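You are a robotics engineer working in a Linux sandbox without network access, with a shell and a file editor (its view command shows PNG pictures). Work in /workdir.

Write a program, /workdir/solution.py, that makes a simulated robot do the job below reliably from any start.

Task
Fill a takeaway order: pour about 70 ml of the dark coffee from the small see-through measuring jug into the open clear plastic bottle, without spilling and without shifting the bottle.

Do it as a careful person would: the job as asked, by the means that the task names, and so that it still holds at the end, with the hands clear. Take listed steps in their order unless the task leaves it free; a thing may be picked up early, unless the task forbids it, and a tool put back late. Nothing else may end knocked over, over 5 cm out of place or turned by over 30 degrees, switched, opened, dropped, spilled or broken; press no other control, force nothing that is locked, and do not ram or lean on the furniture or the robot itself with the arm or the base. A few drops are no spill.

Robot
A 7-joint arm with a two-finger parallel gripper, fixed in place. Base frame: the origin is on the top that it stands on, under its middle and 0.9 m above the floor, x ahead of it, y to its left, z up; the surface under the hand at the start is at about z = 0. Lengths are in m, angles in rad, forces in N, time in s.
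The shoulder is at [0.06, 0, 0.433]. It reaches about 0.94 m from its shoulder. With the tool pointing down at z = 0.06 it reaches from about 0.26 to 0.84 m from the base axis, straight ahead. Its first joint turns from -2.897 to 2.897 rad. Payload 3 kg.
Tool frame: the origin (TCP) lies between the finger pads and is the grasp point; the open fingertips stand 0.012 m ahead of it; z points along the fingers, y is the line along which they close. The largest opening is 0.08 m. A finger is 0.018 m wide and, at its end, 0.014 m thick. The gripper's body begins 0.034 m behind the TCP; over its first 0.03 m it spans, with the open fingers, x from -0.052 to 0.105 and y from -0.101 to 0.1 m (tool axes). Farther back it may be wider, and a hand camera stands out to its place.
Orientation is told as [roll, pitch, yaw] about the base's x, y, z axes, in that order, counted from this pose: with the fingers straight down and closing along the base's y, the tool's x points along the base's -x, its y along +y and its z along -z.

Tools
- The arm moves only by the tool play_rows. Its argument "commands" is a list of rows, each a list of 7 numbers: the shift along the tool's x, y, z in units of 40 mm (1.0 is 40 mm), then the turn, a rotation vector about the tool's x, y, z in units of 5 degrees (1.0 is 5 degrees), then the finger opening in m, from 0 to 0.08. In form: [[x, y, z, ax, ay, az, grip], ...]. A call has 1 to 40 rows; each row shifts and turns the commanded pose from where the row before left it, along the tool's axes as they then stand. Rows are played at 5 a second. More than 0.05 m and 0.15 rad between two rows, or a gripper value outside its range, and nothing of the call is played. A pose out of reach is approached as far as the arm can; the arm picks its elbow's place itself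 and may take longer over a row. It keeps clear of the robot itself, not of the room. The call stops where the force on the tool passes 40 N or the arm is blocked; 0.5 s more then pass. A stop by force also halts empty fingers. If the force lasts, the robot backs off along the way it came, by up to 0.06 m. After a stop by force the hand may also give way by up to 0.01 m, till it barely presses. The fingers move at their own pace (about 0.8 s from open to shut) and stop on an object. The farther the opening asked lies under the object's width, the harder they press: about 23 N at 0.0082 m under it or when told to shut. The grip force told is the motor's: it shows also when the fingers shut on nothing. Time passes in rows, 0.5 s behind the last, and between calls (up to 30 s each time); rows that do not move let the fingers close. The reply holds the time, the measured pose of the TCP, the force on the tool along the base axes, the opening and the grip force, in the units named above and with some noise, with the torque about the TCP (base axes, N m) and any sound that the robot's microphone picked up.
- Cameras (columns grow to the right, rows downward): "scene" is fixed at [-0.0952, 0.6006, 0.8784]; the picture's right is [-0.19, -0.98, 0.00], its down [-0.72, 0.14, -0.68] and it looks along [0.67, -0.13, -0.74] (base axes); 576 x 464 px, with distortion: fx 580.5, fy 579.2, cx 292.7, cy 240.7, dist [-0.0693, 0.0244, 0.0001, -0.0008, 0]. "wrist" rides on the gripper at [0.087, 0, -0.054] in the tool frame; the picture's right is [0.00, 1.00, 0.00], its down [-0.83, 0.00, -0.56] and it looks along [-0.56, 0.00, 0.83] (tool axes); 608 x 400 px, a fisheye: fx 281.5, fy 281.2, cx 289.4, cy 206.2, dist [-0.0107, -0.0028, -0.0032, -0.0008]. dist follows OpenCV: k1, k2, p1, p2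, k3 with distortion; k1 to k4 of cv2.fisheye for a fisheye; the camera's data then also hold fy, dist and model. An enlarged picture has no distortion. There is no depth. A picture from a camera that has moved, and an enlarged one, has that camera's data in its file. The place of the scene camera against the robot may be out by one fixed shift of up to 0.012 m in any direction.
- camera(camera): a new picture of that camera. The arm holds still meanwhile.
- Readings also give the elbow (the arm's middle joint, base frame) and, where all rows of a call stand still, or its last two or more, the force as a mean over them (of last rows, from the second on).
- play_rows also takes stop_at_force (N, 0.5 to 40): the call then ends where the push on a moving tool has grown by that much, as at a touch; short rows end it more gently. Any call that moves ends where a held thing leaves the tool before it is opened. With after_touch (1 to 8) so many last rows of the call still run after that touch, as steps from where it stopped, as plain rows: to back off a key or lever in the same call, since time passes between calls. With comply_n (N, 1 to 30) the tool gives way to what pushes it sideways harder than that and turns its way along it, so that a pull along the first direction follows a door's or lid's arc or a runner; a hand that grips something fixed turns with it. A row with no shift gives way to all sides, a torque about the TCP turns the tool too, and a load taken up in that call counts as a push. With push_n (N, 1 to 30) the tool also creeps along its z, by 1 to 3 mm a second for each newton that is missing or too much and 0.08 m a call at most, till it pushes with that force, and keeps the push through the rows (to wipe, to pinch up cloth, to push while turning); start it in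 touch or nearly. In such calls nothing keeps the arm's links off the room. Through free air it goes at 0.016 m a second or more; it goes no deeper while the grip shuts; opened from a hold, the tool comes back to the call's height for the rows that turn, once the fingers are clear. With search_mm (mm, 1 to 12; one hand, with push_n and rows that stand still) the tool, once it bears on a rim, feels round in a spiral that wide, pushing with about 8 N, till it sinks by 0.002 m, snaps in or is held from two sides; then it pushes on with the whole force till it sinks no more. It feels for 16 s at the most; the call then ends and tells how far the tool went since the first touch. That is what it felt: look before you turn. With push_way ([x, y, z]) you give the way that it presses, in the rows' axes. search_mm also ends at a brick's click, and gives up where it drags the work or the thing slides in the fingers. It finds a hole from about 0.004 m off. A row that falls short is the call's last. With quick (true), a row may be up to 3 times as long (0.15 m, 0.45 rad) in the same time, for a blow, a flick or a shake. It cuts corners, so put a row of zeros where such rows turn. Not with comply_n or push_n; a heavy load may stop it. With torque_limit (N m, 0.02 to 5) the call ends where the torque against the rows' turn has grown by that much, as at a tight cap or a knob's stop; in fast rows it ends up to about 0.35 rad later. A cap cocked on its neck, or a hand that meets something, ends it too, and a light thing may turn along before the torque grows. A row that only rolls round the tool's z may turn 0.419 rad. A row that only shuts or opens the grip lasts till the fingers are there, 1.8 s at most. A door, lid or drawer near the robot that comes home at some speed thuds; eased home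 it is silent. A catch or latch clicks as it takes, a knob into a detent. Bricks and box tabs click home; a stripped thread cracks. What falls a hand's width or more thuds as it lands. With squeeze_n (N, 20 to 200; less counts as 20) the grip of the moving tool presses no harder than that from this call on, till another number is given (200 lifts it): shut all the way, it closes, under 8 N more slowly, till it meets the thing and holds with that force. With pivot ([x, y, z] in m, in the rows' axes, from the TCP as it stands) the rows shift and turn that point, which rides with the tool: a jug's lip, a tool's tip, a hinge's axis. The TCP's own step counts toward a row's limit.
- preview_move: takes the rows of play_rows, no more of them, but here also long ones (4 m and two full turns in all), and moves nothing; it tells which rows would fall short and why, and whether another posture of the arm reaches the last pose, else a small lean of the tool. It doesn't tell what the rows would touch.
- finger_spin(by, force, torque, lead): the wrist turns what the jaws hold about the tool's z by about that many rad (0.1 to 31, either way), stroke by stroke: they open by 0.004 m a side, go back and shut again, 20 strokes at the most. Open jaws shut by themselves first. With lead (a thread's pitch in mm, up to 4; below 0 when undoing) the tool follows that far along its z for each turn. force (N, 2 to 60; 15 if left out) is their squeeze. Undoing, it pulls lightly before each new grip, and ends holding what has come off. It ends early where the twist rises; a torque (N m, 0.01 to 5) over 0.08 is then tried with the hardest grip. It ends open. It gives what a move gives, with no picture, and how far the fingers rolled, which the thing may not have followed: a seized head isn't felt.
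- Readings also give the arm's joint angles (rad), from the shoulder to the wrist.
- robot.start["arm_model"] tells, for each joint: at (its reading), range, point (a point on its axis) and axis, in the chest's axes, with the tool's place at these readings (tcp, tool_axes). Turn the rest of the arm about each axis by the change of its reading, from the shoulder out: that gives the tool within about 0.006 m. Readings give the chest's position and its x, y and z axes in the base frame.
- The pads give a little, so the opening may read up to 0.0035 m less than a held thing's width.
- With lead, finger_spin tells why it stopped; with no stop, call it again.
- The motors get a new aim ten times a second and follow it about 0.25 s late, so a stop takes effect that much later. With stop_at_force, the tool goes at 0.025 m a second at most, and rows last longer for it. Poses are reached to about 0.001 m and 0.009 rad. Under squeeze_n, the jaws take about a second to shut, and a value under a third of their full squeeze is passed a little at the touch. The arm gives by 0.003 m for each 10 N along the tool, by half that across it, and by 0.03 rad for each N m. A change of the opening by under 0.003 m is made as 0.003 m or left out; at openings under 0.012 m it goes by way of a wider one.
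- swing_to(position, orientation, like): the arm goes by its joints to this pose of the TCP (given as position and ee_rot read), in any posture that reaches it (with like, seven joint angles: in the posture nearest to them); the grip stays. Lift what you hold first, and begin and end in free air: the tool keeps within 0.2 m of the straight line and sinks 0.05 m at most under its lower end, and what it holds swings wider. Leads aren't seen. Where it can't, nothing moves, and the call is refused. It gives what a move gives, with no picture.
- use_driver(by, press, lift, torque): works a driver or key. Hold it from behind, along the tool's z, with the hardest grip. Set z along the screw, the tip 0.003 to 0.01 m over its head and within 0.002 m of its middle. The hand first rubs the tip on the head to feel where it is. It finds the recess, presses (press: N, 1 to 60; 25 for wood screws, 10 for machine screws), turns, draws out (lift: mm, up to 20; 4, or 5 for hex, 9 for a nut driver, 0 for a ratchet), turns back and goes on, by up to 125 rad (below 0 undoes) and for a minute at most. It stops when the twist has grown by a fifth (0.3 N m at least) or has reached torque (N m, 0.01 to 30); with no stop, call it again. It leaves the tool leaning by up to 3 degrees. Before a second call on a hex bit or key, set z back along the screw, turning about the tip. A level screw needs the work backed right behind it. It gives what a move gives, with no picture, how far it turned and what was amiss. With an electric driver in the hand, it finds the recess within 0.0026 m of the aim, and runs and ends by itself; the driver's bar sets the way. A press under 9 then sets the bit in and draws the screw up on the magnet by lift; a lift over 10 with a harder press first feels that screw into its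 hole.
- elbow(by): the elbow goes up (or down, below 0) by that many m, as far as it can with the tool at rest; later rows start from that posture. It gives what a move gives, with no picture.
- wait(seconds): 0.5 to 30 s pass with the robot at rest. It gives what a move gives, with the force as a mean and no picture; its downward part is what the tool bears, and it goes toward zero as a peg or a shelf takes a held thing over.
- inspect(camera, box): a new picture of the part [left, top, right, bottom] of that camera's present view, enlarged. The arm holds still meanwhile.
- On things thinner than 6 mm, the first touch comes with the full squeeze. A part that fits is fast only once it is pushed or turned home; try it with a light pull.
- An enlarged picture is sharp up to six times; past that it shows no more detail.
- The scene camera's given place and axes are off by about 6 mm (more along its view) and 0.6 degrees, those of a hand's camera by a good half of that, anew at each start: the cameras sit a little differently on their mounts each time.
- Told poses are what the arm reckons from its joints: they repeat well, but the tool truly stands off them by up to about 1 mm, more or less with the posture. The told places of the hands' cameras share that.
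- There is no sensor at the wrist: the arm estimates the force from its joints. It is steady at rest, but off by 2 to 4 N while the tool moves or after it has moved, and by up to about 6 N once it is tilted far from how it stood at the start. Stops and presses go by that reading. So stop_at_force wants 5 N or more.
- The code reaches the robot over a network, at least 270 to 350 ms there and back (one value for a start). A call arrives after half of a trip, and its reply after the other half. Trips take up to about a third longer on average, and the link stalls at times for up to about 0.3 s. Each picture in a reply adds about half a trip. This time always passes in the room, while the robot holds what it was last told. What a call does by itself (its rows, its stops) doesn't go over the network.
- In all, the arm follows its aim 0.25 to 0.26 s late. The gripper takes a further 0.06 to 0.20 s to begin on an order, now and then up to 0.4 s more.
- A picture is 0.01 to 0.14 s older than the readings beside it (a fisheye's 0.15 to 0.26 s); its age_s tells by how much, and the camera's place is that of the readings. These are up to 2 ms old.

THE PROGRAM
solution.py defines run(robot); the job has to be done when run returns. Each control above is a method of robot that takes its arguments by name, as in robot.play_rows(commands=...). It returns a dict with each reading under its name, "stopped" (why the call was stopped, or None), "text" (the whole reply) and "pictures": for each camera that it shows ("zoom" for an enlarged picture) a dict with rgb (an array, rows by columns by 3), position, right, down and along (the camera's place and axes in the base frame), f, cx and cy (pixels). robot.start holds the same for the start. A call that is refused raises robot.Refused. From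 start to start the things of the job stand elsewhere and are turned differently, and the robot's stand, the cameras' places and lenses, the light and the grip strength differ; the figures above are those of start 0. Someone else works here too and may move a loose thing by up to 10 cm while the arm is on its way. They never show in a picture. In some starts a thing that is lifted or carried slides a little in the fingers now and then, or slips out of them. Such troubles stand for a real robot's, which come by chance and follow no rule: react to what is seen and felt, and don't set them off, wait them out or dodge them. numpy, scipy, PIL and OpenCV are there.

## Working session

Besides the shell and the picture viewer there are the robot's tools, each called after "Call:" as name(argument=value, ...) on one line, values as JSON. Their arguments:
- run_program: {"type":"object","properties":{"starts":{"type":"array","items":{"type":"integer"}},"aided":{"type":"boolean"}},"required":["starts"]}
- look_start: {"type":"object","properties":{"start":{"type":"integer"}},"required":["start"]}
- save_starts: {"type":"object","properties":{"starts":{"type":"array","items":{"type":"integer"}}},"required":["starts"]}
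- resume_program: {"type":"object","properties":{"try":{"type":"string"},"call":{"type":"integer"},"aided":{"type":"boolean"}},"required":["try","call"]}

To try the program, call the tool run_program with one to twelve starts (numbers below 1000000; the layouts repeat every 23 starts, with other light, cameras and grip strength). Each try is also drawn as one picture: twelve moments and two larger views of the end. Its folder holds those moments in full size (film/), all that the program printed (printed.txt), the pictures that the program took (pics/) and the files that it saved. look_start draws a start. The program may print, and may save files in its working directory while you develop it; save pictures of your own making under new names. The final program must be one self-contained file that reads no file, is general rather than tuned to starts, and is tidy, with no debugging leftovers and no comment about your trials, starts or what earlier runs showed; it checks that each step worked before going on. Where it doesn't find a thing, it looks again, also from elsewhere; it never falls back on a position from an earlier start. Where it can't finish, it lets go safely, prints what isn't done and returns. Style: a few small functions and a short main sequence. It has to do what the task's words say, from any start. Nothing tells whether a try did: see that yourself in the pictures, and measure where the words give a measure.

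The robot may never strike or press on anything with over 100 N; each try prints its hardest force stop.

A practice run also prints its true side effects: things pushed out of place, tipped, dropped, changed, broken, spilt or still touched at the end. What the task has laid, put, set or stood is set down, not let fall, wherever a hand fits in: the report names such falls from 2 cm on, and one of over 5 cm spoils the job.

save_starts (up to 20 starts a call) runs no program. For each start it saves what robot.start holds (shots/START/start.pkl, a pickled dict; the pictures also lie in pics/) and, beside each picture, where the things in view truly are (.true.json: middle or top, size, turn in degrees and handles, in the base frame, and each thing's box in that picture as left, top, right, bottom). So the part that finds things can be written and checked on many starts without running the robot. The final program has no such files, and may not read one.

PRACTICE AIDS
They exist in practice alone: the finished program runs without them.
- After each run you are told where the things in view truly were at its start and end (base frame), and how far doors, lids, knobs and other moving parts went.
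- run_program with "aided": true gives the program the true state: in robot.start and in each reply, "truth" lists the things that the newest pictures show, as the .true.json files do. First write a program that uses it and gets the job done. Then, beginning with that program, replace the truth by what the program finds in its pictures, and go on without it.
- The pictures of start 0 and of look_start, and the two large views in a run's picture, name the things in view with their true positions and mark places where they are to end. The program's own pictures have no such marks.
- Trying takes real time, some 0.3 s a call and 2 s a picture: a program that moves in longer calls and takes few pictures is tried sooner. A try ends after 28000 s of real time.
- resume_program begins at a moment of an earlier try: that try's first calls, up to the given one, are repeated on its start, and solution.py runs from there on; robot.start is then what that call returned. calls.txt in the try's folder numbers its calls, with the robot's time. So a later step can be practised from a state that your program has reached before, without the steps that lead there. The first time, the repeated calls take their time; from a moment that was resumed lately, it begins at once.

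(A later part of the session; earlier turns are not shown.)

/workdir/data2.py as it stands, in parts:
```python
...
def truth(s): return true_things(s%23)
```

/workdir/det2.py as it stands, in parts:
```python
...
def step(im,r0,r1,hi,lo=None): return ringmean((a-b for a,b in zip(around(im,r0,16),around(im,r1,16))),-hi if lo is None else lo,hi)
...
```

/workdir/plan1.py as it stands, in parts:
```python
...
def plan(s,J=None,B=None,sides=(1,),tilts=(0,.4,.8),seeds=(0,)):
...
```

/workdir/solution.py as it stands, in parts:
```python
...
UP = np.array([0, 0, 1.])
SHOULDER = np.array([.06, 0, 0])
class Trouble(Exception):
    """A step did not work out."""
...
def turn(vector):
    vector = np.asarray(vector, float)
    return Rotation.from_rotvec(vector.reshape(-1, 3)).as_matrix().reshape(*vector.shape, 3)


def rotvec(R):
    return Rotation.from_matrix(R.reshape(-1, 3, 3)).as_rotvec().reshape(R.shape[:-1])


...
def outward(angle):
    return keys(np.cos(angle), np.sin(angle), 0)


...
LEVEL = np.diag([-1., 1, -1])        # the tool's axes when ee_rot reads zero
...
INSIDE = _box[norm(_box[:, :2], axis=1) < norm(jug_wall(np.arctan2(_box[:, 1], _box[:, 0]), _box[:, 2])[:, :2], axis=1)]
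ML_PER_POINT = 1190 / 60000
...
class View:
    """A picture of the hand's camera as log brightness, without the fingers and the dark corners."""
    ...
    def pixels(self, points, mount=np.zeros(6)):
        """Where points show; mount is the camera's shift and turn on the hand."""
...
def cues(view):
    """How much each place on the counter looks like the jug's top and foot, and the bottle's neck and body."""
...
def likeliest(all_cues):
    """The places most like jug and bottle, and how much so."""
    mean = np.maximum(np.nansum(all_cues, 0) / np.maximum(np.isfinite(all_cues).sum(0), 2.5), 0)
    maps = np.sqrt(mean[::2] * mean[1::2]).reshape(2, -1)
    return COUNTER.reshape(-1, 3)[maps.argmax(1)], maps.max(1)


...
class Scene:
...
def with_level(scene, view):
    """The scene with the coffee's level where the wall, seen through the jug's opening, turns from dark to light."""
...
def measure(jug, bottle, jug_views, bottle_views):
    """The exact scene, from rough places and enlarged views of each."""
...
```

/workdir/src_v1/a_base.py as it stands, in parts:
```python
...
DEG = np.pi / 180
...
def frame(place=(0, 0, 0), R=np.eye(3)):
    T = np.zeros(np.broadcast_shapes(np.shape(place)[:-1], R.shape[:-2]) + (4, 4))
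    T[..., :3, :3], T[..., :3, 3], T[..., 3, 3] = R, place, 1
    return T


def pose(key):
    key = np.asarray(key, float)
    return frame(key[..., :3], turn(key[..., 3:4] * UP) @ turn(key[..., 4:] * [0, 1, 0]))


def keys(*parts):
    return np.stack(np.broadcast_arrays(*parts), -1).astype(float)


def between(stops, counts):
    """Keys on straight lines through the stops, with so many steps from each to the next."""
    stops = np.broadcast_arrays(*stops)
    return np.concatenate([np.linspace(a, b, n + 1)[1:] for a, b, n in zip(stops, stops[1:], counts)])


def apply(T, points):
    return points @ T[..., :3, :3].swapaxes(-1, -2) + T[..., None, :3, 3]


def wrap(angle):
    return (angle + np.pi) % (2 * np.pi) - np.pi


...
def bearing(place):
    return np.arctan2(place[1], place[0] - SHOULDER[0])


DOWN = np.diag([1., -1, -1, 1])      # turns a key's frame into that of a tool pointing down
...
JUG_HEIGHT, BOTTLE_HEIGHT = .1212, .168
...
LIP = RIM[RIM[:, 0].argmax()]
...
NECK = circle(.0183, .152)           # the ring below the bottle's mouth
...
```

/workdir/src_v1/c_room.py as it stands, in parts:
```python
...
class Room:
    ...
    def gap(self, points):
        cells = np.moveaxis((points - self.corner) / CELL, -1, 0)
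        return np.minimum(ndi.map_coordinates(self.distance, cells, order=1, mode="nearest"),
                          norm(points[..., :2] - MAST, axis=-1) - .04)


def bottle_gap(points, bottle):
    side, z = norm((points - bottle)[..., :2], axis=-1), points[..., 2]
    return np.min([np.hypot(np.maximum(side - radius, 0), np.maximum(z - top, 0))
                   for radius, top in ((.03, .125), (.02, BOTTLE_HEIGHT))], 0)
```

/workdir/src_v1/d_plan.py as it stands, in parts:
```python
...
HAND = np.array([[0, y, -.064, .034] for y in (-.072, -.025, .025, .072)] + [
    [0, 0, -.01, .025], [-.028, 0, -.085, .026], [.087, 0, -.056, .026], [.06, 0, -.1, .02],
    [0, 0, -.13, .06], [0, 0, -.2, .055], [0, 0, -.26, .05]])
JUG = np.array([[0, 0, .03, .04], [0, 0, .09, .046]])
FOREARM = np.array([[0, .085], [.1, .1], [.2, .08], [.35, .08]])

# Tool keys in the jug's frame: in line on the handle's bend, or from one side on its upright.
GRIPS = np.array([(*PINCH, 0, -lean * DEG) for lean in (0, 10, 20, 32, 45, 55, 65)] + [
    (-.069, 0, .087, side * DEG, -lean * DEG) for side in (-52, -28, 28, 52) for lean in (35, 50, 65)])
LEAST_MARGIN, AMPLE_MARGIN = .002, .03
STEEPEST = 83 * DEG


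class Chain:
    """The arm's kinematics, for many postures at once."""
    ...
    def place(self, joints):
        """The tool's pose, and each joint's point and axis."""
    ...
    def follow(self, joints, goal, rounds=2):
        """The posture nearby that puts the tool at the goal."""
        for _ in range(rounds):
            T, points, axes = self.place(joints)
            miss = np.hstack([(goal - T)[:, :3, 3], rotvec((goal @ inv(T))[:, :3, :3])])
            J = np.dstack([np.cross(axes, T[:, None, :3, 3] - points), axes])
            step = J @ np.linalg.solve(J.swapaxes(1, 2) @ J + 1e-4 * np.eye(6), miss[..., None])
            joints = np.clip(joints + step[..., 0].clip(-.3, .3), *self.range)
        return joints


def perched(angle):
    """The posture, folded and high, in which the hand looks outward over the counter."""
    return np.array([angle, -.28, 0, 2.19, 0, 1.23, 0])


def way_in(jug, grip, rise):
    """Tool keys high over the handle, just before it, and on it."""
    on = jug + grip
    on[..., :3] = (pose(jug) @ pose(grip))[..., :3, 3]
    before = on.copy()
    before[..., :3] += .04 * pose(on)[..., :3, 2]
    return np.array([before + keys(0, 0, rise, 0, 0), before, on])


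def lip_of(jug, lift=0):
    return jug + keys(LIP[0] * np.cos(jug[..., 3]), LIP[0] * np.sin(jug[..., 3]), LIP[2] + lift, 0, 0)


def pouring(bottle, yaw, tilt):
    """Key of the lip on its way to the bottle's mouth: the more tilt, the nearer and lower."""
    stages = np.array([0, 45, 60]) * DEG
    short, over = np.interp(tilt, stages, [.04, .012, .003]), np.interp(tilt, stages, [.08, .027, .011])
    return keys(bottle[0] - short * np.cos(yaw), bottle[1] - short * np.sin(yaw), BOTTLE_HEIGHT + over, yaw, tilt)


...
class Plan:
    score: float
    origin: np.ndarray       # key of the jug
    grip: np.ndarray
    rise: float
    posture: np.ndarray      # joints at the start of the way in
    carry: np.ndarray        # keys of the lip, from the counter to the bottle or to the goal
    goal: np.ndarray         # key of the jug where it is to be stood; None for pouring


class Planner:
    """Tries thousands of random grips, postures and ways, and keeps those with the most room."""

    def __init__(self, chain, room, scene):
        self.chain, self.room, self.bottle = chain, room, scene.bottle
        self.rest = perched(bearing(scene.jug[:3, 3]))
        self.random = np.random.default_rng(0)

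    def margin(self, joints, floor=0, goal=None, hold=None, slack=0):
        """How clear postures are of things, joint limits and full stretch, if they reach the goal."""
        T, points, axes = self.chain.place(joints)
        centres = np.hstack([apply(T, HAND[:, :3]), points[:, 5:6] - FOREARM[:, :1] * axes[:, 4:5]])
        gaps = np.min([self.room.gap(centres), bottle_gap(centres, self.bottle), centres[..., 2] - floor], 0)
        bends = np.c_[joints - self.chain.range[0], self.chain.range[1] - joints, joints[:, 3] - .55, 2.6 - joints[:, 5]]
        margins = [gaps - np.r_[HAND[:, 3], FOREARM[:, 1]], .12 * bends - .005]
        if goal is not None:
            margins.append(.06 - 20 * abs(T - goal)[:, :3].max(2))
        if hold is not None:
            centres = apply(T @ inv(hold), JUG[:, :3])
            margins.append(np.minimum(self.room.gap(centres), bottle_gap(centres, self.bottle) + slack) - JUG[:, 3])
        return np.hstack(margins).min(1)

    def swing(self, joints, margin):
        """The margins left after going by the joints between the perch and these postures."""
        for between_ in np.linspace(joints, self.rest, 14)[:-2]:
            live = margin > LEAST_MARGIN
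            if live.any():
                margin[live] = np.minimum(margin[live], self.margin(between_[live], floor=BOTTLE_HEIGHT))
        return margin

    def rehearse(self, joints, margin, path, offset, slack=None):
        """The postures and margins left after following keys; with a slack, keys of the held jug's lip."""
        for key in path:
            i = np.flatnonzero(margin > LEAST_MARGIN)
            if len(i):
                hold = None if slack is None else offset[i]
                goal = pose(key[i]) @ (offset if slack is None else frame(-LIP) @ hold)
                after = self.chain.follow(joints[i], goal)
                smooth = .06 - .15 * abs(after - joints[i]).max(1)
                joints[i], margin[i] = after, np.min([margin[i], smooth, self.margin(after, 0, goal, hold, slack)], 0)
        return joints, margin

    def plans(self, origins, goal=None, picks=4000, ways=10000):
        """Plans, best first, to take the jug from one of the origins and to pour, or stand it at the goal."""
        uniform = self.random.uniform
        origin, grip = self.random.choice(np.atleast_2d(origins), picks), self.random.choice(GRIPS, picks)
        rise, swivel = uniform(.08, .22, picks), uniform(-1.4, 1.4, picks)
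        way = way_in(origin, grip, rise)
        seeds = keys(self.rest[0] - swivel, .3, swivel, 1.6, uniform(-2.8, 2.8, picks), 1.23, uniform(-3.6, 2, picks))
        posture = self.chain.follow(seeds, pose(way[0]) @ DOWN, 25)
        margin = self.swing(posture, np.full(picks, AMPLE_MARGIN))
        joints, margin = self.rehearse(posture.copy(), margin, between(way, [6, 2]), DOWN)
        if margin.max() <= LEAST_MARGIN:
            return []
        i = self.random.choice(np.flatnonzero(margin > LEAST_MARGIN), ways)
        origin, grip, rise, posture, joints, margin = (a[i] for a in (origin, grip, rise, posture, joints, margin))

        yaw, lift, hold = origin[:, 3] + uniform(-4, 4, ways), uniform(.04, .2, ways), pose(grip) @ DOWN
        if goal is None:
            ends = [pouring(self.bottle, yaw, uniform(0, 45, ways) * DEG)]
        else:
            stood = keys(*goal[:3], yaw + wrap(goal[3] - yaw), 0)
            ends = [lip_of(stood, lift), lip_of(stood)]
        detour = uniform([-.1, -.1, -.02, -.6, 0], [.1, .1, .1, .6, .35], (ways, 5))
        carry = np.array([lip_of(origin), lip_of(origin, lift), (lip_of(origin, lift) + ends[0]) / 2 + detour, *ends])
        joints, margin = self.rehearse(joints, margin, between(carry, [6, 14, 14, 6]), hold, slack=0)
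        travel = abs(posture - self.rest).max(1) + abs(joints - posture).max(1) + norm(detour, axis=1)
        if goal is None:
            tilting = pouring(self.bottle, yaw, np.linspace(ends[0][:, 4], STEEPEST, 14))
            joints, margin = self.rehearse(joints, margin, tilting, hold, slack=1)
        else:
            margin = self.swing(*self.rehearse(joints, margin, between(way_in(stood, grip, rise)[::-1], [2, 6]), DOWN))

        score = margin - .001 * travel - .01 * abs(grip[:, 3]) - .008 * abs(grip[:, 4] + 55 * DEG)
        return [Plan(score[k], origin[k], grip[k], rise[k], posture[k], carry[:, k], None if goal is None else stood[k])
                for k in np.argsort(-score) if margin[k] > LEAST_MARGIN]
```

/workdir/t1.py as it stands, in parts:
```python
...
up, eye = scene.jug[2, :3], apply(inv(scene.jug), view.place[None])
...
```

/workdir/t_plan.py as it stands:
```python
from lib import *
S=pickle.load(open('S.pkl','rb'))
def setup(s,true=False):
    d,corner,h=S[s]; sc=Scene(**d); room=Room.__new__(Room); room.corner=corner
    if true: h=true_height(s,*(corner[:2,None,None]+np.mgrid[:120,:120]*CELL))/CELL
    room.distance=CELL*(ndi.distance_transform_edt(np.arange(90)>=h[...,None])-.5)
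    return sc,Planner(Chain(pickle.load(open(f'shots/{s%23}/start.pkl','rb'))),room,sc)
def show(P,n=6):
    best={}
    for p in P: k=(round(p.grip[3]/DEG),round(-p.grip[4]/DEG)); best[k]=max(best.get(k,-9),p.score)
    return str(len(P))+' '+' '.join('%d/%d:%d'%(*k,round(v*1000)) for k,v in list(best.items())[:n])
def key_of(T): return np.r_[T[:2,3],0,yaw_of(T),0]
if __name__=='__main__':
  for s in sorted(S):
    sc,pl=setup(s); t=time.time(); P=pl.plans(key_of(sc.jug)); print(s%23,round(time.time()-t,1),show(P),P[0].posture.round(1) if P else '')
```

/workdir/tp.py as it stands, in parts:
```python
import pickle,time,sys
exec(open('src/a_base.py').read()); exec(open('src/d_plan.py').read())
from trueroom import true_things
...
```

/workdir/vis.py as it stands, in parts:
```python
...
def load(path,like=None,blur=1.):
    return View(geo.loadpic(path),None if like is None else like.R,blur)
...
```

View /workdir/viz/a.png

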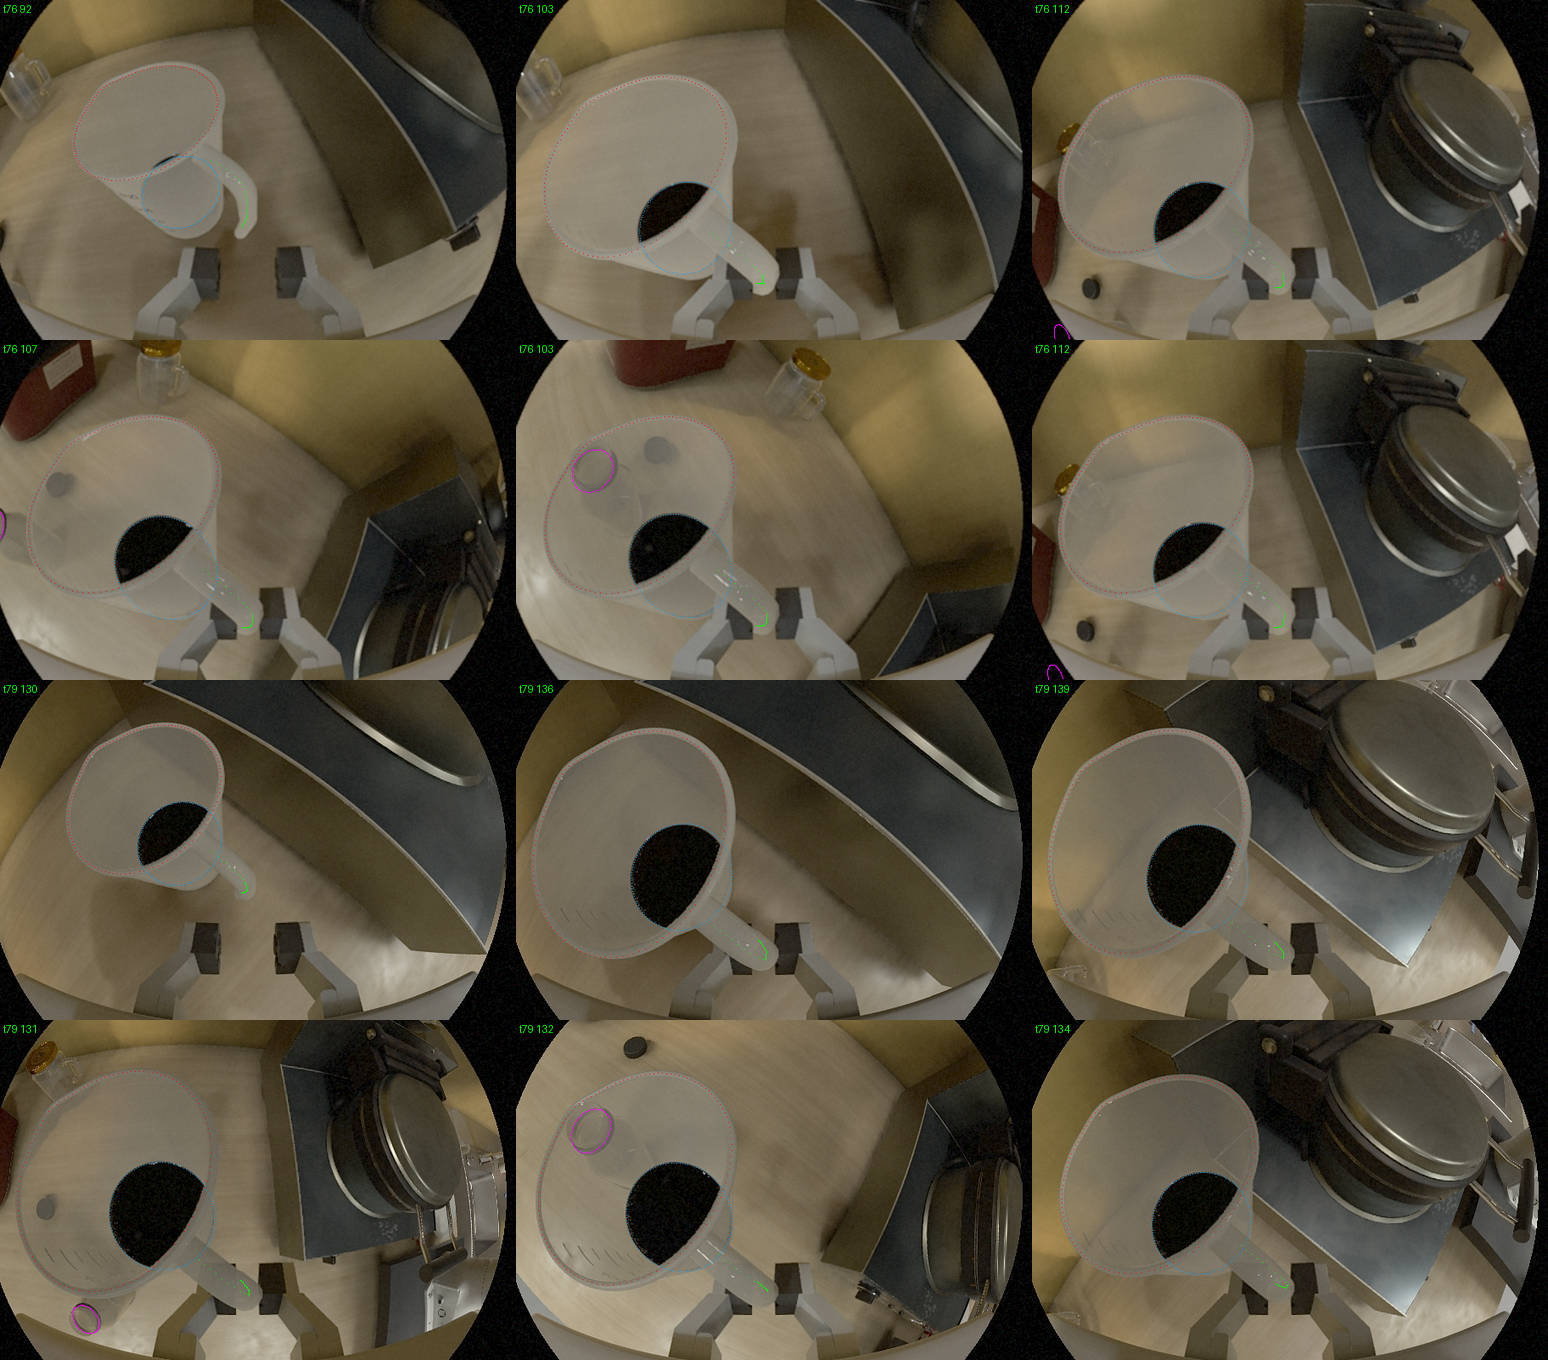

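```bash
cd /workdir && python - <<'EOF'
def sub(f,a,b):
    s=open(f).read(); assert s.count(a)==1,(f,a,s.count(a)); open(f,'w').write(s.replace(a,b))
f='src/d_plan.py'
sub(f,'''STEEPEST = 83 * DEG
''','''STEEPEST = 83 * DEG
HOVER = .015                         # height at which the hold is checked after lifting and before setting down
RANDOM = np.random.default_rng(0)
''')
sub(f,'''            joints = np.clip(joints + step[..., 0].clip(-.3, .3), *self.range)
        return joints
''','''            joints = np.clip(joints + step[..., 0].clip(-.3, .3), *self.range)
        return joints

    def spheres(self, joints, hold):
        """The tool's pose, and the centres of the hand's, the forearm's and the held jug's spheres."""
        T, points, axes = self.place(joints)
        forearm = points[:, 5:6] - FOREARM[:, :1] * axes[:, 4:5]
        return T, np.hstack([apply(T, HAND[:, :3]), forearm]), apply(T @ inv(hold), JUG[:, :3])

    def clear_of_sight(self, joints, hold, camera, bottle):
        """How far arm and jug keep from the camera's line of sight to the bottle's neck."""
        neck = bottle + NECK.mean(0)
        way = (camera - neck) / norm(camera - neck)
        centres = np.hstack(self.spheres(joints, hold)[1:]) - neck
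        aside = centres - np.maximum(centres @ way, 0)[..., None] * way
        return (norm(aside, axis=-1) - np.r_[ARM_RADII, JUG[:, 3]]).min(1)
''')
sub(f,'''FOREARM = np.array([[0, .085], [.1, .1], [.2, .08], [.35, .08]])
''','''FOREARM = np.array([[0, .085], [.1, .1], [.2, .08], [.35, .08]])
ARM_RADII = np.r_[HAND[:, 3], FOREARM[:, 1]]
''')
sub(f,'''    stages = np.array([0, 45, 60]) * DEG
    short, over = np.interp(tilt, stages, [.04, .012, .003]), np.interp(tilt, stages, [.08, .027, .011])
''','''    stages = np.array([0, 45, 60, 70]) * DEG
    short, over = np.interp(tilt, stages, [.04, .012, .004, .003]), np.interp(tilt, stages, [.08, .03, .015, .012])
''')
s=open(f).read(); s=s[:s.index('class Planner:')]+'''class Planner:
    """Tries thousands of random grips, postures and ways, and keeps those with the most room."""

    def __init__(self, chain, camera, room, scene):
        self.chain, self.camera, self.room, self.bottle = chain, camera, room, scene.bottle
        self.rest = perched(bearing(scene.jug[:3, 3]))

    def margin(self, joints, floor=0, goal=None, hold=np.eye(4), slack=None):
        """How clear postures are of things, joint limits and full stretch, if they reach the goal."""
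        T, arm, jug = self.chain.spheres(joints, hold)
        gaps = np.min([self.room.gap(arm), bottle_gap(arm, self.bottle), arm[..., 2] - floor], 0)
        bends = np.c_[joints - self.chain.range[0], self.chain.range[1] - joints, joints[:, 3] - .55, 2.6 - joints[:, 5]]
        margins = [gaps - ARM_RADII, .12 * bends - .005]
        if goal is not None:
            margins.append(.06 - 20 * abs(T - goal)[:, :3].max(2))
        if slack is not None:
            margins.append(np.minimum(self.room.gap(jug), bottle_gap(jug, self.bottle) + slack) - JUG[:, 3])
        return np.hstack(margins).min(1)

    def swing(self, joints, margin):
        """The margins left after going by the joints between the perch and these postures."""
        for posture in np.linspace(joints, self.rest, 14)[:-2]:
            live = margin > LEAST_MARGIN
            if live.any():
                margin[live] = np.minimum(margin[live], self.margin(posture[live], floor=BOTTLE_HEIGHT))
        return margin

    def rehearse(self, joints, margin, path, hold=None, slack=None):
        """The postures and margins left after following keys of the tool, or with a hold, of the jug's lip."""
        for key in path:
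            i = np.flatnonzero(margin > LEAST_MARGIN)
            if len(i):
                offset = DOWN if hold is None else hold[i]
                goal = pose(key[i]) @ (offset if hold is None else frame(-LIP) @ offset)
                after = self.chain.follow(joints[i], goal)
                smooth = .06 - .15 * abs(after - joints[i]).max(1)
                joints[i], margin[i] = after, np.min([margin[i], smooth, self.margin(after, 0, goal, offset, slack)], 0)
        return joints, margin

    def plans(self, origins, goal=None, picks=4000, ways=10000):
        """Plans, best first, to take the jug from one of the origins and to pour, or stand it at the goal."""
        uniform = RANDOM.uniform
        origin, grip = RANDOM.choice(np.atleast_2d(origins), picks), RANDOM.choice(GRIPS, picks)
        rise, swivel = uniform(.08, .22, picks), uniform(-1.4, 1.4, picks)
        way = way_in(origin, grip, rise)
        seeds = keys(self.rest[0] - swivel, .3, swivel, 1.6, uniform(-2.8, 2.8, picks), 1.23, uniform(-3.6, 2, picks))
        posture = self.chain.follow(seeds, pose(way[0]) @ DOWN, 25)
        margin = self.swing(posture, np.full(picks, AMPLE_MARGIN))
        joints, margin = self.rehearse(posture.copy(), margin, between(way, [6, 2]))
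        if margin.max() <= LEAST_MARGIN:
            return []
        i = RANDOM.choice(np.flatnonzero(margin > LEAST_MARGIN), ways)
        origin, grip, rise, posture, joints, margin = (a[i] for a in (origin, grip, rise, posture, joints, margin))

        yaw, lift, hold = origin[:, 3] + uniform(-4, 4, ways), uniform(.04, .2, ways), pose(grip) @ DOWN
        if goal is None:
            ends = [pouring(self.bottle, yaw, uniform(0, 45, ways) * DEG)]
        else:
            stood = keys(*goal[:3], yaw + wrap(goal[3] - yaw), 0)
            ends = [lip_of(stood, lift), lip_of(stood, HOVER)]
        detour = uniform([-.1, -.1, -.02, -.6, 0], [.1, .1, .1, .6, .35], (ways, 5))
        carry = np.array([lip_of(origin, HOVER), lip_of(origin, lift), (lip_of(origin, lift) + ends[0]) / 2 + detour, *ends])
        joints, margin = self.rehearse(joints, margin, between(carry, [6, 14, 14, 6]), hold, slack=0)
        cost = .001 * (abs(posture - self.rest).max(1) + abs(joints - posture).max(1) + norm(detour, axis=1))
        cost += .03 * grip[:, 3] ** 2
        if goal is None:
            sight = self.chain.clear_of_sight(joints, hold, self.camera, self.bottle)
            cost += .008 * abs(grip[:, 4] + 55 * DEG) + .1 * (.03 - sight.clip(0, .03))
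            tilting = pouring(self.bottle, yaw, np.linspace(ends[0][:, 4], STEEPEST, 14))
            joints, margin = self.rehearse(joints, margin, tilting, hold, slack=1)
        else:
            margin = self.swing(*self.rehearse(joints, margin, between(way_in(stood, grip, rise)[::-1], [2, 6])))

        score = margin - cost
        return [Plan(score[k], origin[k], grip[k], rise[k], posture[k], carry[:, k], None if goal is None else stood[k])
                for k in np.argsort(-score) if margin[k] > LEAST_MARGIN]

    def towards_pouring(self, here):
        """The best plan to pour at once; if that is cramped, one to stand the jug where pouring is easier."""
        options = [(plan.score, plan) for plan in self.plans(here)[:1]]
        if not options or options[0][0] < .005:
            spots = here + RANDOM.uniform([-.1, -.1, 0, -np.pi, 0], [.1, .1, 0, np.pi, 0], (2000, 5))
            spots[:, :3] += RANDOM.uniform(0, 1, (2000, 1)) * (self.bottle - here[:3])
            tried = []
            for later in self.plans(spots):
                if len(tried) < 5 and all(abs(wrap(later.origin[3] - yaw)) > .5 for yaw in tried):
                    tried.append(later.origin[3])
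                    options += [(min(plan.score, later.score) - .004, plan) for plan in self.plans(here, later.origin)[:1]]
        return [plan for _, plan in sorted(options, key=lambda option: -option[0])]
'''
s=s.replace("carry: np.ndarray        # keys of the lip, from the counter to the bottle or to the goal","carry: np.ndarray        # keys of the lip, from just over the counter to the bottle or to the goal")
open(f,'w').write(s)
s=open('t_plan.py').read()
s=s.replace("return sc,Planner(Chain(pickle.load(open(f'shots/{s%23}/start.pkl','rb'))),room,sc)","st=pickle.load(open(f'shots/{s%23}/start.pkl','rb')); return sc,Planner(Chain(st),np.array(st['pictures']['scene']['position']),room,sc)")
open('t_plan.py','w').write(s)
EOF
cat > t_stage.py <<'EOF'
from t_plan import *
def d(p): return '%s%d/%d:%.0f'%('P' if p.goal is None else 'M',round(p.grip[3]/DEG),round(-p.grip[4]/DEG),p.score*1000)
for s in sorted(S):
    if len(sys.argv)>1 and str(s%23) not in sys.argv[1:]: continue
    sc,pl=setup(s); t=time.time(); here=key_of(sc.jug); P=pl.towards_pouring(here); line='%2d %4.0fs '%(s%23,time.time()-t)+' '.join(d(p) for p in P)
    if P and P[0].goal is not None:
        g=P[0].goal; line+=' | by %.2f m %.0f deg'%(norm((g-here)[:2]),(g[3]-here[3])/DEG)
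        pl.rest=perched(bearing(g)); line+=' then '+' '.join(d(p) for p in pl.plans(g)[:1]+pl.plans(g,here)[:1])
    print(line,flush=True)
EOF
python t_stage.py
```

```text
 0    3s P28/50:12
 1    4s P0/10:14
 2    4s P0/32:18
 3    6s 
 4    4s P0/45:26
 5    4s P0/20:23
 6    6s 
 7   28s M0/0:16 M0/0:18 M0/0:18 M0/10:8 M0/0:18 P0/0:3 | by 0.07 m -196 deg then P-28/50:20 M0/0:22
 8    4s P0/65:16
 9    4s P0/32:20
10   23s P-52/50:-14 M-52/35:-24 M-52/35:-24
11    5s P0/10:15
12    4s P0/32:14
13    4s P0/55:28
14    3s P-28/65:6
15    5s P0/10:20
16   26s M0/0:10 M0/0:10 M0/0:8 M0/0:7 P0/0:3 M0/0:2 | by 0.20 m -21 deg then P0/20:23 M0/0:16
17    5s P0/45:26
18   34s M0/0:17 M0/0:17 M0/0:17 M0/0:19 M0/10:10 P0/10:4 | by 0.05 m 106 deg then P0/55:26 M0/0:19
19    4s P0/55:12
20   18s M0/0:13 M0/0:13 M0/0:8 M0/10:-4 | by 0.19 m 211 deg then P28/50:17 M0/0:19
21    4s P0/55:24
22   19s M0/0:26 M0/32:27 P-52/50:-23 M0/20:28 | by 0.13 m 164 deg then P-28/65:-6 M0/0:24
```

```bash
cd /workdir && cat > src/e_arm.py <<'EOF'


# ---------------------------------------------------------------- moving

ROW = np.array([.028, .028, .028, .08, .05])     # a key's mean change in one row, at full pace


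class Arm:
    """The robot's controls, with its latest readings."""

    def __init__(self, robot):
        self.robot, self.reply, self.opening = robot, robot.start, .08
        self.chain = Chain(robot.start)
        self.wrist_view = View(robot.start["pictures"]["wrist"], self.tool)
        self.scene_view = View(robot.start["pictures"]["scene"])

    @property
    def tool(self):
        return frame(self.reply["position"], Rotation.from_euler("xyz", self.reply["ee_rot"]).as_matrix() @ LEVEL)

    @property
    def holding(self):
        return self.opening == 0 and .004 < self.reply["grip_width"] < .016

    def call(self, control, **arguments):
        try:
            self.reply = control(**arguments)
        except self.robot.Refused as refusal:
            raise Trouble(f"a move was refused: {refusal}")
        if self.reply["stopped"]:
            raise Trouble(f"a move was stopped: {self.reply['stopped']}")

    def swing(self, joints, pieces=1):
        """Go to a posture by the joints; the more pieces, the straighter."""
        postures = np.linspace(self.reply["joint angles"], joints, pieces + 1)[1:]
        for posture, T in zip(postures, self.chain.place(postures)[0]):
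            angles = Rotation.from_matrix(T[:3, :3] @ LEVEL).as_euler("xyz")
            self.call(self.robot.swing_to, position=T[:3, 3].tolist(), orientation=angles.tolist(), like=posture.tolist())

    def rows(self, path):
        steps = inv(np.r_[[self.tool], path[:-1]]) @ path
        return np.c_[steps[:, :3, 3] / .04, rotvec(steps[:, :3, :3]) / (5 * DEG), [self.opening] * len(path)].tolist()

    def move(self, stops, offset=DOWN, pace=1, **options):
        """Ease through keys, of which the first is about where the tool, pose(key) @ offset, is now."""
        length = np.r_[0, np.cumsum(norm(np.diff(stops, axis=0) / ROW, axis=1))]
        off = inv(pose(stops[0]) @ offset) @ self.tool
        shift, twist = off[:3, 3], rotvec(off[:3, :3])
        count = 3 + int(length[-1] / pace + norm(shift) / .01 + norm(twist) / .04)
        done = (1 - np.cos(np.linspace(0, np.pi, count + 1)[1:, None])) / 2
        path = pose(np.hstack([np.interp(done * length[-1], length, column) for column in np.transpose(stops)]))
        path = path @ offset @ frame((1 - done) * shift, turn((1 - done) * twist))
        rows = self.rows(path)
        for first in range(0, count, 40):
            self.call(self.robot.play_rows, commands=rows[first:first + 40], **options)
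        if abs(self.tool - path[-1])[:3].max() > .03 or norm((self.tool - path[-1])[:3, 3]) > .006:
            raise Trouble("the arm fell short of its goal")

    def can_follow(self, path):
        return "would fall short" not in self.robot.preview_move(commands=self.rows(path))

    def fingers(self, opening):
        self.opening = opening
        self.call(self.robot.play_rows, commands=[[0, 0, 0, 0, 0, 0, opening]] * 3)

    def look(self):
        return View(self.robot.camera(camera="wrist")["pictures"]["wrist"], self.tool)

    def zoom(self, centre, radius, camera="wrist"):
        view = self.scene_view
        if camera == "wrist":
            view = self.wrist_view
            centre = apply(view.tool @ inv(self.tool), centre[None])[0]
        pixel, half = view.pixels(centre), view.picture["f"] * radius / norm(centre - view.place)
        box = np.clip([pixel - half, pixel + half], 0, view.image.shape[1::-1]).astype(int)
        try:
            return View(self.robot.inspect(camera=camera, box=box.ravel().tolist())["pictures"]["zoom"], self.tool)
        except self.robot.Refused as refusal:
            raise Trouble(f"a close look was refused: {refusal}")
EOF
cat > src/f_job.py <<'EOF'


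# ---------------------------------------------------------------- looking around

STRIDE = 18 * DEG
CLEAR = .45                          # least edge strength of a part that is really there


def sweep(arm):
    """Look from perch after perch, farther afield if need be; gives the views and both rough places."""
    camera = arm.scene_view
    watched = camera.place - camera.axes[2] * camera.place[2] / camera.axes[2, 2]
    angle = (bearing(watched) + bearing(arm.tool[:3, 3])) / 2
    views, all_cues, tried = [], [], set()
    for spread in (2, 2, 4):
        middle = round(angle / STRIDE)
        for step in sorted(set(range(middle - spread, middle + spread + 1)) - tried):
            tried.add(step)
            with suppress(Trouble):
                arm.swing(perched(step * STRIDE))
                views.append(arm.look())
                all_cues.append(cues(views[-1]))
        if views:
            places, likeness = likeliest(all_cues)
            if min(likeness / [.65, .33]) > 1:
                angle = np.mean([bearing(place) for place in places])
                if round(angle / STRIDE) == middle:
                    break
    if not views:
        raise Trouble("the arm cannot get to where it could look")
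    return views, places


def survey(arm):
    """Find and measure jug, coffee and bottle; gives them and the wide views."""
    arm.fingers(.08)
    views, places = sweep(arm)
    arm.swing(perched(np.mean([bearing(place) for place in places])))
    zooms = [[arm.zoom(place + .09 * UP, .1)] for place in places]
    for place, enlarged in zip(places, zooms):
        angle, reach = bearing(place), np.clip(norm(place - SHOULDER) - .1, .5, .66)
        over = pose([*(SHOULDER + reach * outward(angle) + .5 * UP), angle, -28 * DEG]) @ DOWN
        arm.swing(arm.chain.follow(np.array([[angle, 0, 0, 2.1, 0, .6, -np.pi]]), over, 10)[0])
        views.append(arm.look())
        enlarged.append(arm.zoom(place + .09 * UP, .1))
    arm.swing(perched(bearing(places[0])))
    scene, strengths = measure(*places, *zooms)
    if min(strengths[[0, 3, 6, 7]]) < CLEAR:
        raise Trouble("jug and bottle are not both clear to see")
    return scene, views


class BottleWatch:
    """Checks with the fixed camera, whenever the arm is not in its way, that the bottle stays where it was."""

    def __init__(self, arm, scene):
        self.arm, self.bottle = arm, scene.bottle
        self.mark, self.strength = self.sight(scene.bottle, .025)

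    def sight(self, place, reach):
        view = self.arm.zoom(self.bottle + NECK.mean(0), .07, "scene")
        seen, strengths = refit(Scene(np.eye(4), place, np.zeros(6)), [(view, "neck")], (reach, .002), bottle=.03)
        return seen.bottle, strengths[0]

    def check(self, hold):
        joints = np.array([self.arm.reply["joint angles"]])
        if self.strength > CLEAR and self.arm.chain.clear_of_sight(joints, hold, self.arm.scene_view.place, self.bottle) > .015:
            place, strength = self.sight(self.mark, .004)
            if strength < .7 * self.strength or norm(place - self.mark) > .003:
                raise Trouble("the bottle is not where it was")


# ---------------------------------------------------------------- handling the jug

ORDER, NEAR_ENOUGH = 70, 6           # ml
AJAR = .024                          # finger opening that fits round the handle and inside its loop


def key_of(jug, near_yaw=0):
    return np.r_[jug[:2, 3], 0, near_yaw + wrap(np.arctan2(jug[1, 0], jug[0, 0]) - near_yaw), 0]


def still_standing(scene, view, mount=0):
    """The scene with the jug's place on the counter brought up to date; it must be near where it was."""
    scene, strengths = refit(scene, [(view, part) for part in ("rim", "handle", "coffee")], (.006, .002, .001),
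                             jug=(.003, .003, 0, 0, 0, .05), level=.002, mount=mount)
    if strengths[0] < CLEAR:
        raise Trouble("the jug is not where it was")
    return scene


def take(arm, scene, plan):
    """Close the fingers on the handle, looking again on the way in."""
    way = way_in(plan.origin, plan.grip, plan.rise)
    scene = still_standing(scene, arm.zoom(scene.jug[:3, 3] + .09 * UP, .1))
    arm.move(way[:2])
    scene = still_standing(scene, arm.look())
    arm.move([way[1], way_in(key_of(scene.jug, plan.origin[3]), plan.grip, plan.rise)[2]], pace=.4)
    arm.fingers(0)
    if not arm.holding:
        raise Trouble("the handle is not between the fingers")
    return still_standing(scene, arm.look(), mount=.2)


def withdraw(arm, way):
    """Open the fingers and go out by the way in."""
    arm.fingers(AJAR)
    nearest = norm(way[:, :3] - arm.tool[:3, 3], axis=1).argmin()
    for k in range(nearest, 0, -1):
        arm.move(way[[k, k - 1]], pace=1 / k)
    arm.swing(perched(bearing(way[2])), 3)


class HeldJug:
    """The jug in the hand. It is led by keys of its lip, and each look tells anew how it sits in the fingers."""

    def __init__(self, arm, scene, place):
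        self.arm, self.scene, self.key = arm, scene, lip_of(place)
        self.hold = inv(scene.jug) @ arm.tool

    def move(self, *stops, **options):
        self.arm.move([self.key, *stops], frame(-LIP) @ self.hold, **options)
        self.key = stops[-1]

    def look(self):
        if not self.arm.holding:
            raise Trouble("the jug has left the fingers")
        view = self.arm.look()
        slide = dict(jug=(.002, .0003, .002, .005, .05, .002), about=self.hold)
        scene, _ = refit(replace(self.scene, jug=self.arm.tool @ inv(self.hold)), [(view, "rim")], (.012, .006, .003), **slide)
        scene, strengths = refit(with_level(scene, view), [(view, "rim"), (view, "coffee")], (.006, .003, .002, .001, .001),
                                 level=.01, **slide)
        if strengths[0] < CLEAR:
            raise Trouble("the jug is not in the hand as it should be")
        self.scene, self.hold = scene, inv(scene.jug) @ self.arm.tool

    def tilt_to(self, tilt, pace):
        self.move(*pouring(self.scene.bottle, self.key[3], np.linspace(self.key[4], tilt, 12)[1:]), pace=pace)

    def set_down(self, trail):
        """Go back along the trail of keys, whatever happens on the way, and stand the jug under its first."""
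        for key in [*trail[::-1], trail[0] - keys(0, 0, HOVER, 0, 0)]:
            if not self.arm.holding:
                return
            with suppress(Trouble):
                self.look()
            with suppress(Trouble):
                self.move(key)


def brim_tilt(ml):
    """The tilt at which so much coffee stands at the lip."""
    tilts = np.arange(85, 45, -1) * DEG
    ups = keys(-np.sin(tilts), 0, np.cos(tilts))
    return np.interp(ml, ML_PER_POINT * ((INSIDE - LIP) @ ups.T < 0).sum(0), tilts)


def pour(jug, watch, keep):
    """Tilt in small steps till the coffee in the jug is down to keep ml; tilt back, measure, and top up if short."""
    rest = jug.key[4]
    try:
        for _ in range(3):
            jug.tilt_to(45 * DEG, .7)
            jug.look()
            watch.check(jug.hold)
            owed = jug.scene.ml - keep
            if owed < NEAR_ENOUGH:
                return
            jug.tilt_to(brim_tilt(jug.scene.ml) - 2 * DEG, .4)
            jug.look()
            goal = jug.scene.ml - owed
            while jug.scene.ml > goal + 3 and jug.key[4] < STEEPEST:
                jug.tilt_to(jug.key[4] + np.clip((jug.scene.ml - goal) / 20, .7, 2) * DEG, .15)
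                jug.look()
    finally:
        jug.tilt_to(rest, .7)


def carry_out(arm, scene, plan, keep):
    """Take the jug and pour or move it. Whatever goes wrong, it is stood down again and the hand goes clear."""
    place, watch = plan.origin, BottleWatch(arm, scene)
    arm.fingers(AJAR)
    arm.swing(plan.posture, 3)
    try:
        lips = between(plan.carry, [2, 8, 8, 2])
        if plan.goal is None:
            lips = np.r_[lips, pouring(scene.bottle, lips[-1, 3], np.linspace(lips[-1, 4], STEEPEST, 9)[1:])]
        if not arm.can_follow(np.r_[pose(way_in(place, plan.grip, plan.rise)), pose(lips) @ frame(-LIP) @ pose(plan.grip)] @ DOWN):
            raise Trouble("the planned way is out of reach")
        scene = take(arm, scene, plan)
        place = key_of(scene.jug, place[3])
        jug, trail = HeldJug(arm, scene, place), [lip_of(place, HOVER)]
        try:
            jug.move(trail[0], pace=.3)
            for key in plan.carry[1:]:
                jug.look()
                watch.check(jug.hold)
                jug.move(key)
                trail.append(key)
            if plan.goal is None:
                jug.look()
                watch.check(jug.hold)
                pour(jug, watch, keep)
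            else:
                place, trail = plan.goal, trail[-1:]
        finally:
            jug.set_down(trail)
    finally:
        withdraw(arm, way_in(place, plan.grip, plan.rise))
EOF
cat > src/g_run.py <<'EOF'


# ---------------------------------------------------------------- the job

def same_place(a, b):
    return norm((a - b)[:2]) < .025 and abs(wrap(a[3] - b[3])) < 15 * DEG


def run(robot):
    arm = Arm(robot)
    keep = home = left_at = None
    undone = "the coffee is not poured"
    for _ in range(10):
        try:
            scene, views = survey(arm)
            here = key_of(scene.jug)
            keep = scene.ml - ORDER if keep is None else keep
            if left_at is None or not any(same_place(here, place) for place in left_at):
                home = here
            poured = scene.ml - keep < NEAR_ENOUGH + 3
            if poured and same_place(here, home):
                print(f"Poured about {ORDER + keep - scene.ml:.0f} ml; the jug is back in its place.")
                return
            undone = "the jug is not back in its place" if poured else f"{scene.ml - keep:.0f} ml are not poured"
            planner = Planner(arm.chain, arm.scene_view.place, Room(scene, views), scene)
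            plans = planner.plans(here, home) if poured else planner.towards_pouring(here)
            if not plans:
                raise Trouble("there is no safe way to handle the jug")
            left_at = [here] + ([] if plans[0].goal is None else [plans[0].goal])
            carry_out(arm, scene, plans[0], keep)
        except Trouble as trouble:
            print(f"Looking again, since {trouble}.")
    print(f"Not done: {undone}.")
EOF
cat > x_log.py <<'EOF'


# ======== experiment logging
import pickle
LOG=[]; np.set_printoptions(precision=2,suppress=True,linewidth=200)
class Spy:
    def __init__(s,robot): s._r=robot; s.truth={}; s.n=0; s.t=0
    def __getattr__(s,name):
        a=getattr(s._r,name)
        if name in('start','Refused'): return a
        def f(**k):
            r=a(**k); s.n+=1; s.t=r.get('time_s',s.t)
            for t in r.get('truth') or []: s.truth[t['name']]=t
            LOG.append(('call',name,{k:v for k,v in r.items() if k!='pictures'}))
            return r
        return f
_refit=refit
def refit(scene,sights,reaches,**k):
    out,q=_refit(scene,sights,reaches,**k); LOG.append(('fit',[p for _,p in sights],dict(out.__dict__),q,out.ml,sights[0][0].tool)); refit.q=q
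    return out,q
_carry_out=carry_out
def carry_out(arm,scene,plan,keep):
    LOG.append(('plan',dict(plan.__dict__))); print('t%.0f'%arm.robot.t,'pour' if plan.goal is None else 'move',(plan.grip[3:]/DEG).round(),'%.3f'%plan.score,'ml %.0f'%scene.ml)
    _carry_out(arm,scene,plan,keep)
_look=HeldJug.look
def look(self):
    try: _look(self)
    finally: LOG.append(('held',self.key.copy(),self.hold.copy(),self.scene.ml,self.arm.robot.t))
HeldJug.look=look
_Room=Room
def Room(scene,views):
    r=_Room(scene,views); LOG.append(('room',dict(scene.__dict__),r.corner,r.height)); return r
_run=run
def run(robot):
    try: _run(Spy(robot))
    finally: pickle.dump(LOG,open('log.pkl','wb'))
EOF
cat > mk.sh <<'EOF'
#!/bin/bash
cd /workdir; cat src/[a-g]_*.py "$@" > solution.py; python -m py_compile solution.py && wc -l solution.py
EOF
chmod +x mk.sh; ./mk.sh x_log.py; python -m pyflakes solution.py 2>&1 | head
```

```text
905 solution.py
python3.13: No module named pyflakes
```

```bash
cd /workdir && python - <<'EOF'
def sub(f,a,b):
    s=open(f).read(); assert s.count(a)==1,(f,a,s.count(a)); open(f,'w').write(s.replace(a,b))
sub('src/e_arm.py','''        self.robot, self.reply, self.opening = robot, robot.start, .08
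''','''        self.robot, self.reply, self.opening, self.has_held = robot, robot.start, .08, False
''')
sub('src/e_arm.py','''[[0, 0, 0, 0, 0, 0, opening]] * 3)
''','''[[0, 0, 0, 0, 0, 0, opening]] * 3)
        self.has_held |= self.holding
''')
sub('src/g_run.py','''            if left_at is None or not any(same_place(here, place) for place in left_at):
                home = here
''','''            home = home if arm.has_held else here
''')
sub('src/g_run.py','keep = home = left_at = None','keep = home = None')
sub('src/g_run.py','''            left_at = [here] + ([] if plans[0].goal is None else [plans[0].goal])
''','')
EOF
./mk.sh x_log.py
```

```text
904 solution.py
```

Call:
run_program(starts=[105], aided=true)

```text
start 105: the program ran to its end; ended at 532 s after 306 calls; force stops 0; side effects: jug tipped; spilled 92 ml or g; something was spilt; picture: runs/017_start105/film.png
truly, at the start (base frame, m): measuring jug middle [0.138, 0.582, 0.061], turned 159.0 degrees; takeaway bottle middle [0.505, 0.502, 0.084], turned -3.0 degrees; waffle iron lid middle [0.361, 0.182, 0.227], turned to -0.0 degrees (shut 0.0, open 86.0); pastry brush middle [0.587, 0.243, 0.319], turned 12.0 degrees; steel dish middle [0.552, 0.202, 0.3], turned -90.0 degrees; butter lump middle [0.547, 0.179, 0.31], turned -90.0 degrees; waffle heat dial middle [0.182, 0.281, 0.064], turned to 0.0 degrees (shut 0.0, open 210.0)
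truly, at the end (base frame, m): measuring jug middle [0.055, 0.569, 0.03], turned 108.0 degrees; takeaway bottle middle [0.505, 0.502, 0.084], turned -3.0 degrees; pastry brush middle [0.587, 0.243, 0.319], turned 12.0 degrees; butter lump middle [0.547, 0.179, 0.31], turned -90.0 degrees; steel dish middle [0.552, 0.202, 0.3], turned -90.0 degrees; waffle iron lid middle [0.361, 0.182, 0.227], turned to -0.0 degrees (shut 0.0, open 86.0); waffle iron middle [0.392, 0.182, 0.14], turned -90.0 degrees
truly, parts that move: waffle iron lid turns from 0 (shut) to 86 (open) degrees: -0 at the start, -0 to -0 on the way, -0 at the end; waffle heat dial turns from 0 (shut) to 210 (open) degrees: 0 at the start, 0 to 0 on the way, 0 at the end; blender speed dial turns from 0 (shut) to 120 (open) degrees: 0 at the start, 0 to 0 on the way, 0 at the end
t40 pour [  0. -65.] 0.025 ml 94
Looking again, since a move was stopped: stopped in row 7: the held thing left the tool; the commanded pose is now the measured one.
Looking again, since jug and bottle are not both clear to see.
Looking again, since jug and bottle are not both clear to see.
Looking again, since jug and bottle are not both clear to see.
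Looking again, since jug and bottle are not both clear to see.
Looking again, since jug and bottle are not both clear to see.
Looking again, since jug and bottle are not both clear to see.
Looking again, since jug and bottle are not both clear to see.
Looking again, since jug and bottle are not both clear to see.
Looking again, since jug and bottle are not both clear to see.
Not done: 70 ml are not poured.
```

```bash
cd /workdir && cat > showlog.py <<'EOF'
from lib import *
np.set_printoptions(precision=1,suppress=True,linewidth=200)
def show(d,calls=False,upto=1e9):
    L=pickle.load(open(d+'/log.pkl','rb')); n=0; truth={}; hold0=None; q=None; last=None
    for e in L:
        if e[0]=='call':
            n+=1; r=e[2]
            if n>upto: break
            for t in r.get('truth') or []: truth[t['name']]=t
            if 'position' in r: last=r
            if calls and hold0 is not None and 'position' in r: print('     #%d %s t%.1f p%s F%s w%.4f ff%.0f %s'%(n,e[1],r['time_s'],(np.array(r['position'])*1000).round(),np.array(r['force']),r['grip_width'],r['finger_force'],r['stopped'] or ''))
        elif e[0]=='plan': hold0=pose(e[1]['grip'])@DOWN; print('PLAN',e[1]['grip'][3:]/DEG,'goal',e[1]['goal'],'lift %.2f'%(e[1]['carry'][1,2]-.121))
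        elif e[0]=='fit':
            q=e[3]; sc=Scene(**e[2])
            if e[1]==['neck']: print('     neck q%.2f'%q[0],sc.bottle[:2]*1000)
        elif e[0]=='held':
            E=inv(e[2])@hold0; j=truth.get('measuring jug',{})
            print('#%d t%.1f tilt %.1f/%.1f/%s ml %.1f q%.2f %.2f'%(n,e[4],e[1][4]/DEG,np.arccos(sc.jug[2,2].clip(-1,1))/DEG,j.get('tilt'),e[3],*q[:2]),E[:3,3]*1000,rotvec(E[:3,:3])/DEG,'w%.1f'%(last['grip_width']*1000),'dJ',((apply(sc.jug,np.array([[-.016,0,.061]]))[0]-j['centre'])*1000).round() if j else '')
if __name__=='__main__': show(sys.argv[1],len(sys.argv)>2,int(sys.argv[2]) if len(sys.argv)>2 else 1e9)
EOF
python showlog.py runs/017_start105 62
```

```text
PLAN [  0. -65.] goal None lift 0.06
     neck q0.68 [502.3 491.8]
     #27 play_rows t49.1 p[136. 464. 502.] F[-1.5  0.1  1.4] w0.0237 ff0 
     #28 swing_to t51.4 p[126. 518. 439.] F[-1.  -1.4  0. ] w0.0237 ff0 
     #29 swing_to t53.1 p[107. 567. 375.] F[-1.2  1.  -1. ] w0.0237 ff0 
     #30 swing_to t54.7 p[ 57. 612. 342.] F[-2.3  0.1 -1.8] w0.0237 ff0 
     #33 play_rows t58.5 p[ 58. 612. 122.] F[-1.5 -0.5 -0.6] w0.0237 ff0 
     #35 play_rows t61.1 p[ 92. 600. 105.] F[-2.9  0.1  0.1] w0.0237 ff0 
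     #36 play_rows t63.0 p[ 92. 601. 105.] F[-2.9  0.   0.4] w0.0099 ff25 
     #38 play_rows t65.4 p[ 92. 600. 121.] F[-1.8  1.  -1.7] w0.0099 ff25 
#39 t65.4 tilt 0.0/4.4/0 ml 116.1 q0.73 0.77 [-10.7   0.1  -4.7] [-0.  -4.6  0.5] w9.9 dJ [-4.  2.  4.]
     neck q0.69 [502.3 491.8]
     #41 play_rows t69.4 p[ 98. 596. 171.] F[-1.5  1.1 -1.7] w0.0000 ff20 stopped in row 7: the held thing left the tool; the commanded pose is now the measured one
     #42 play_rows t71.3 p[ 98. 596. 171.] F[-1.5  0.9 -1.7] w0.0240 ff0 
     #43 play_rows t75.9 p[ 58. 614. 342.] F[-0.9  1.4 -1.6] w0.0240 ff0 
     #44 swing_to t78.3 p[ 84. 571. 381.] F[-1.   0.9 -0.9] w0.0240 ff0 
     #45 swing_to t79.9 p[ 88. 523. 441.] F[-1.6  0.6 -0.2] w0.0240 ff0 
     #46 swing_to t81.5 p[ 84. 470. 502.] F[-0.8 -0.2  0.1] w0.0240 ff0 
     #47 play_rows t83.6 p[ 84. 470. 502.] F[-0.9 -0.2  0.2] w0.0800 ff0 
     #48 swing_to t86.5 p[507. 145. 503.] F[-1.9  0.1 -0.1] w0.0800 ff0 
     #50 swing_to t89.7 p[441. 275. 502.] F[-1.  -0.9  0.4] w0.0800 ff0 
     #52 swing_to t92.2 p[336. 380. 503.] F[-1.4 -1.2  0.5] w0.0800 ff0 
     #54 swing_to t94.7 p[205. 447. 503.] F[-1.8  0.   0.6] w0.0800 ff0 
     #56 swing_to t98.0 p[ 60. 470. 503.] F[-0.4  0.3  1.7] w0.0800 ff0 
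     #58 swing_to t103.0 p[ 508. -146.  503.] F[-0.5  0.6  0.6] w0.0800 ff0 
     #60 swing_to t106.2 p[530.  -1. 503.] F[-1.1  0.2  0.8] w0.0800 ff0 
     #62 swing_to t111.9 p[-85. 447. 503.] F[-1.7  1.1  1.4] w0.0800 ff0 
```

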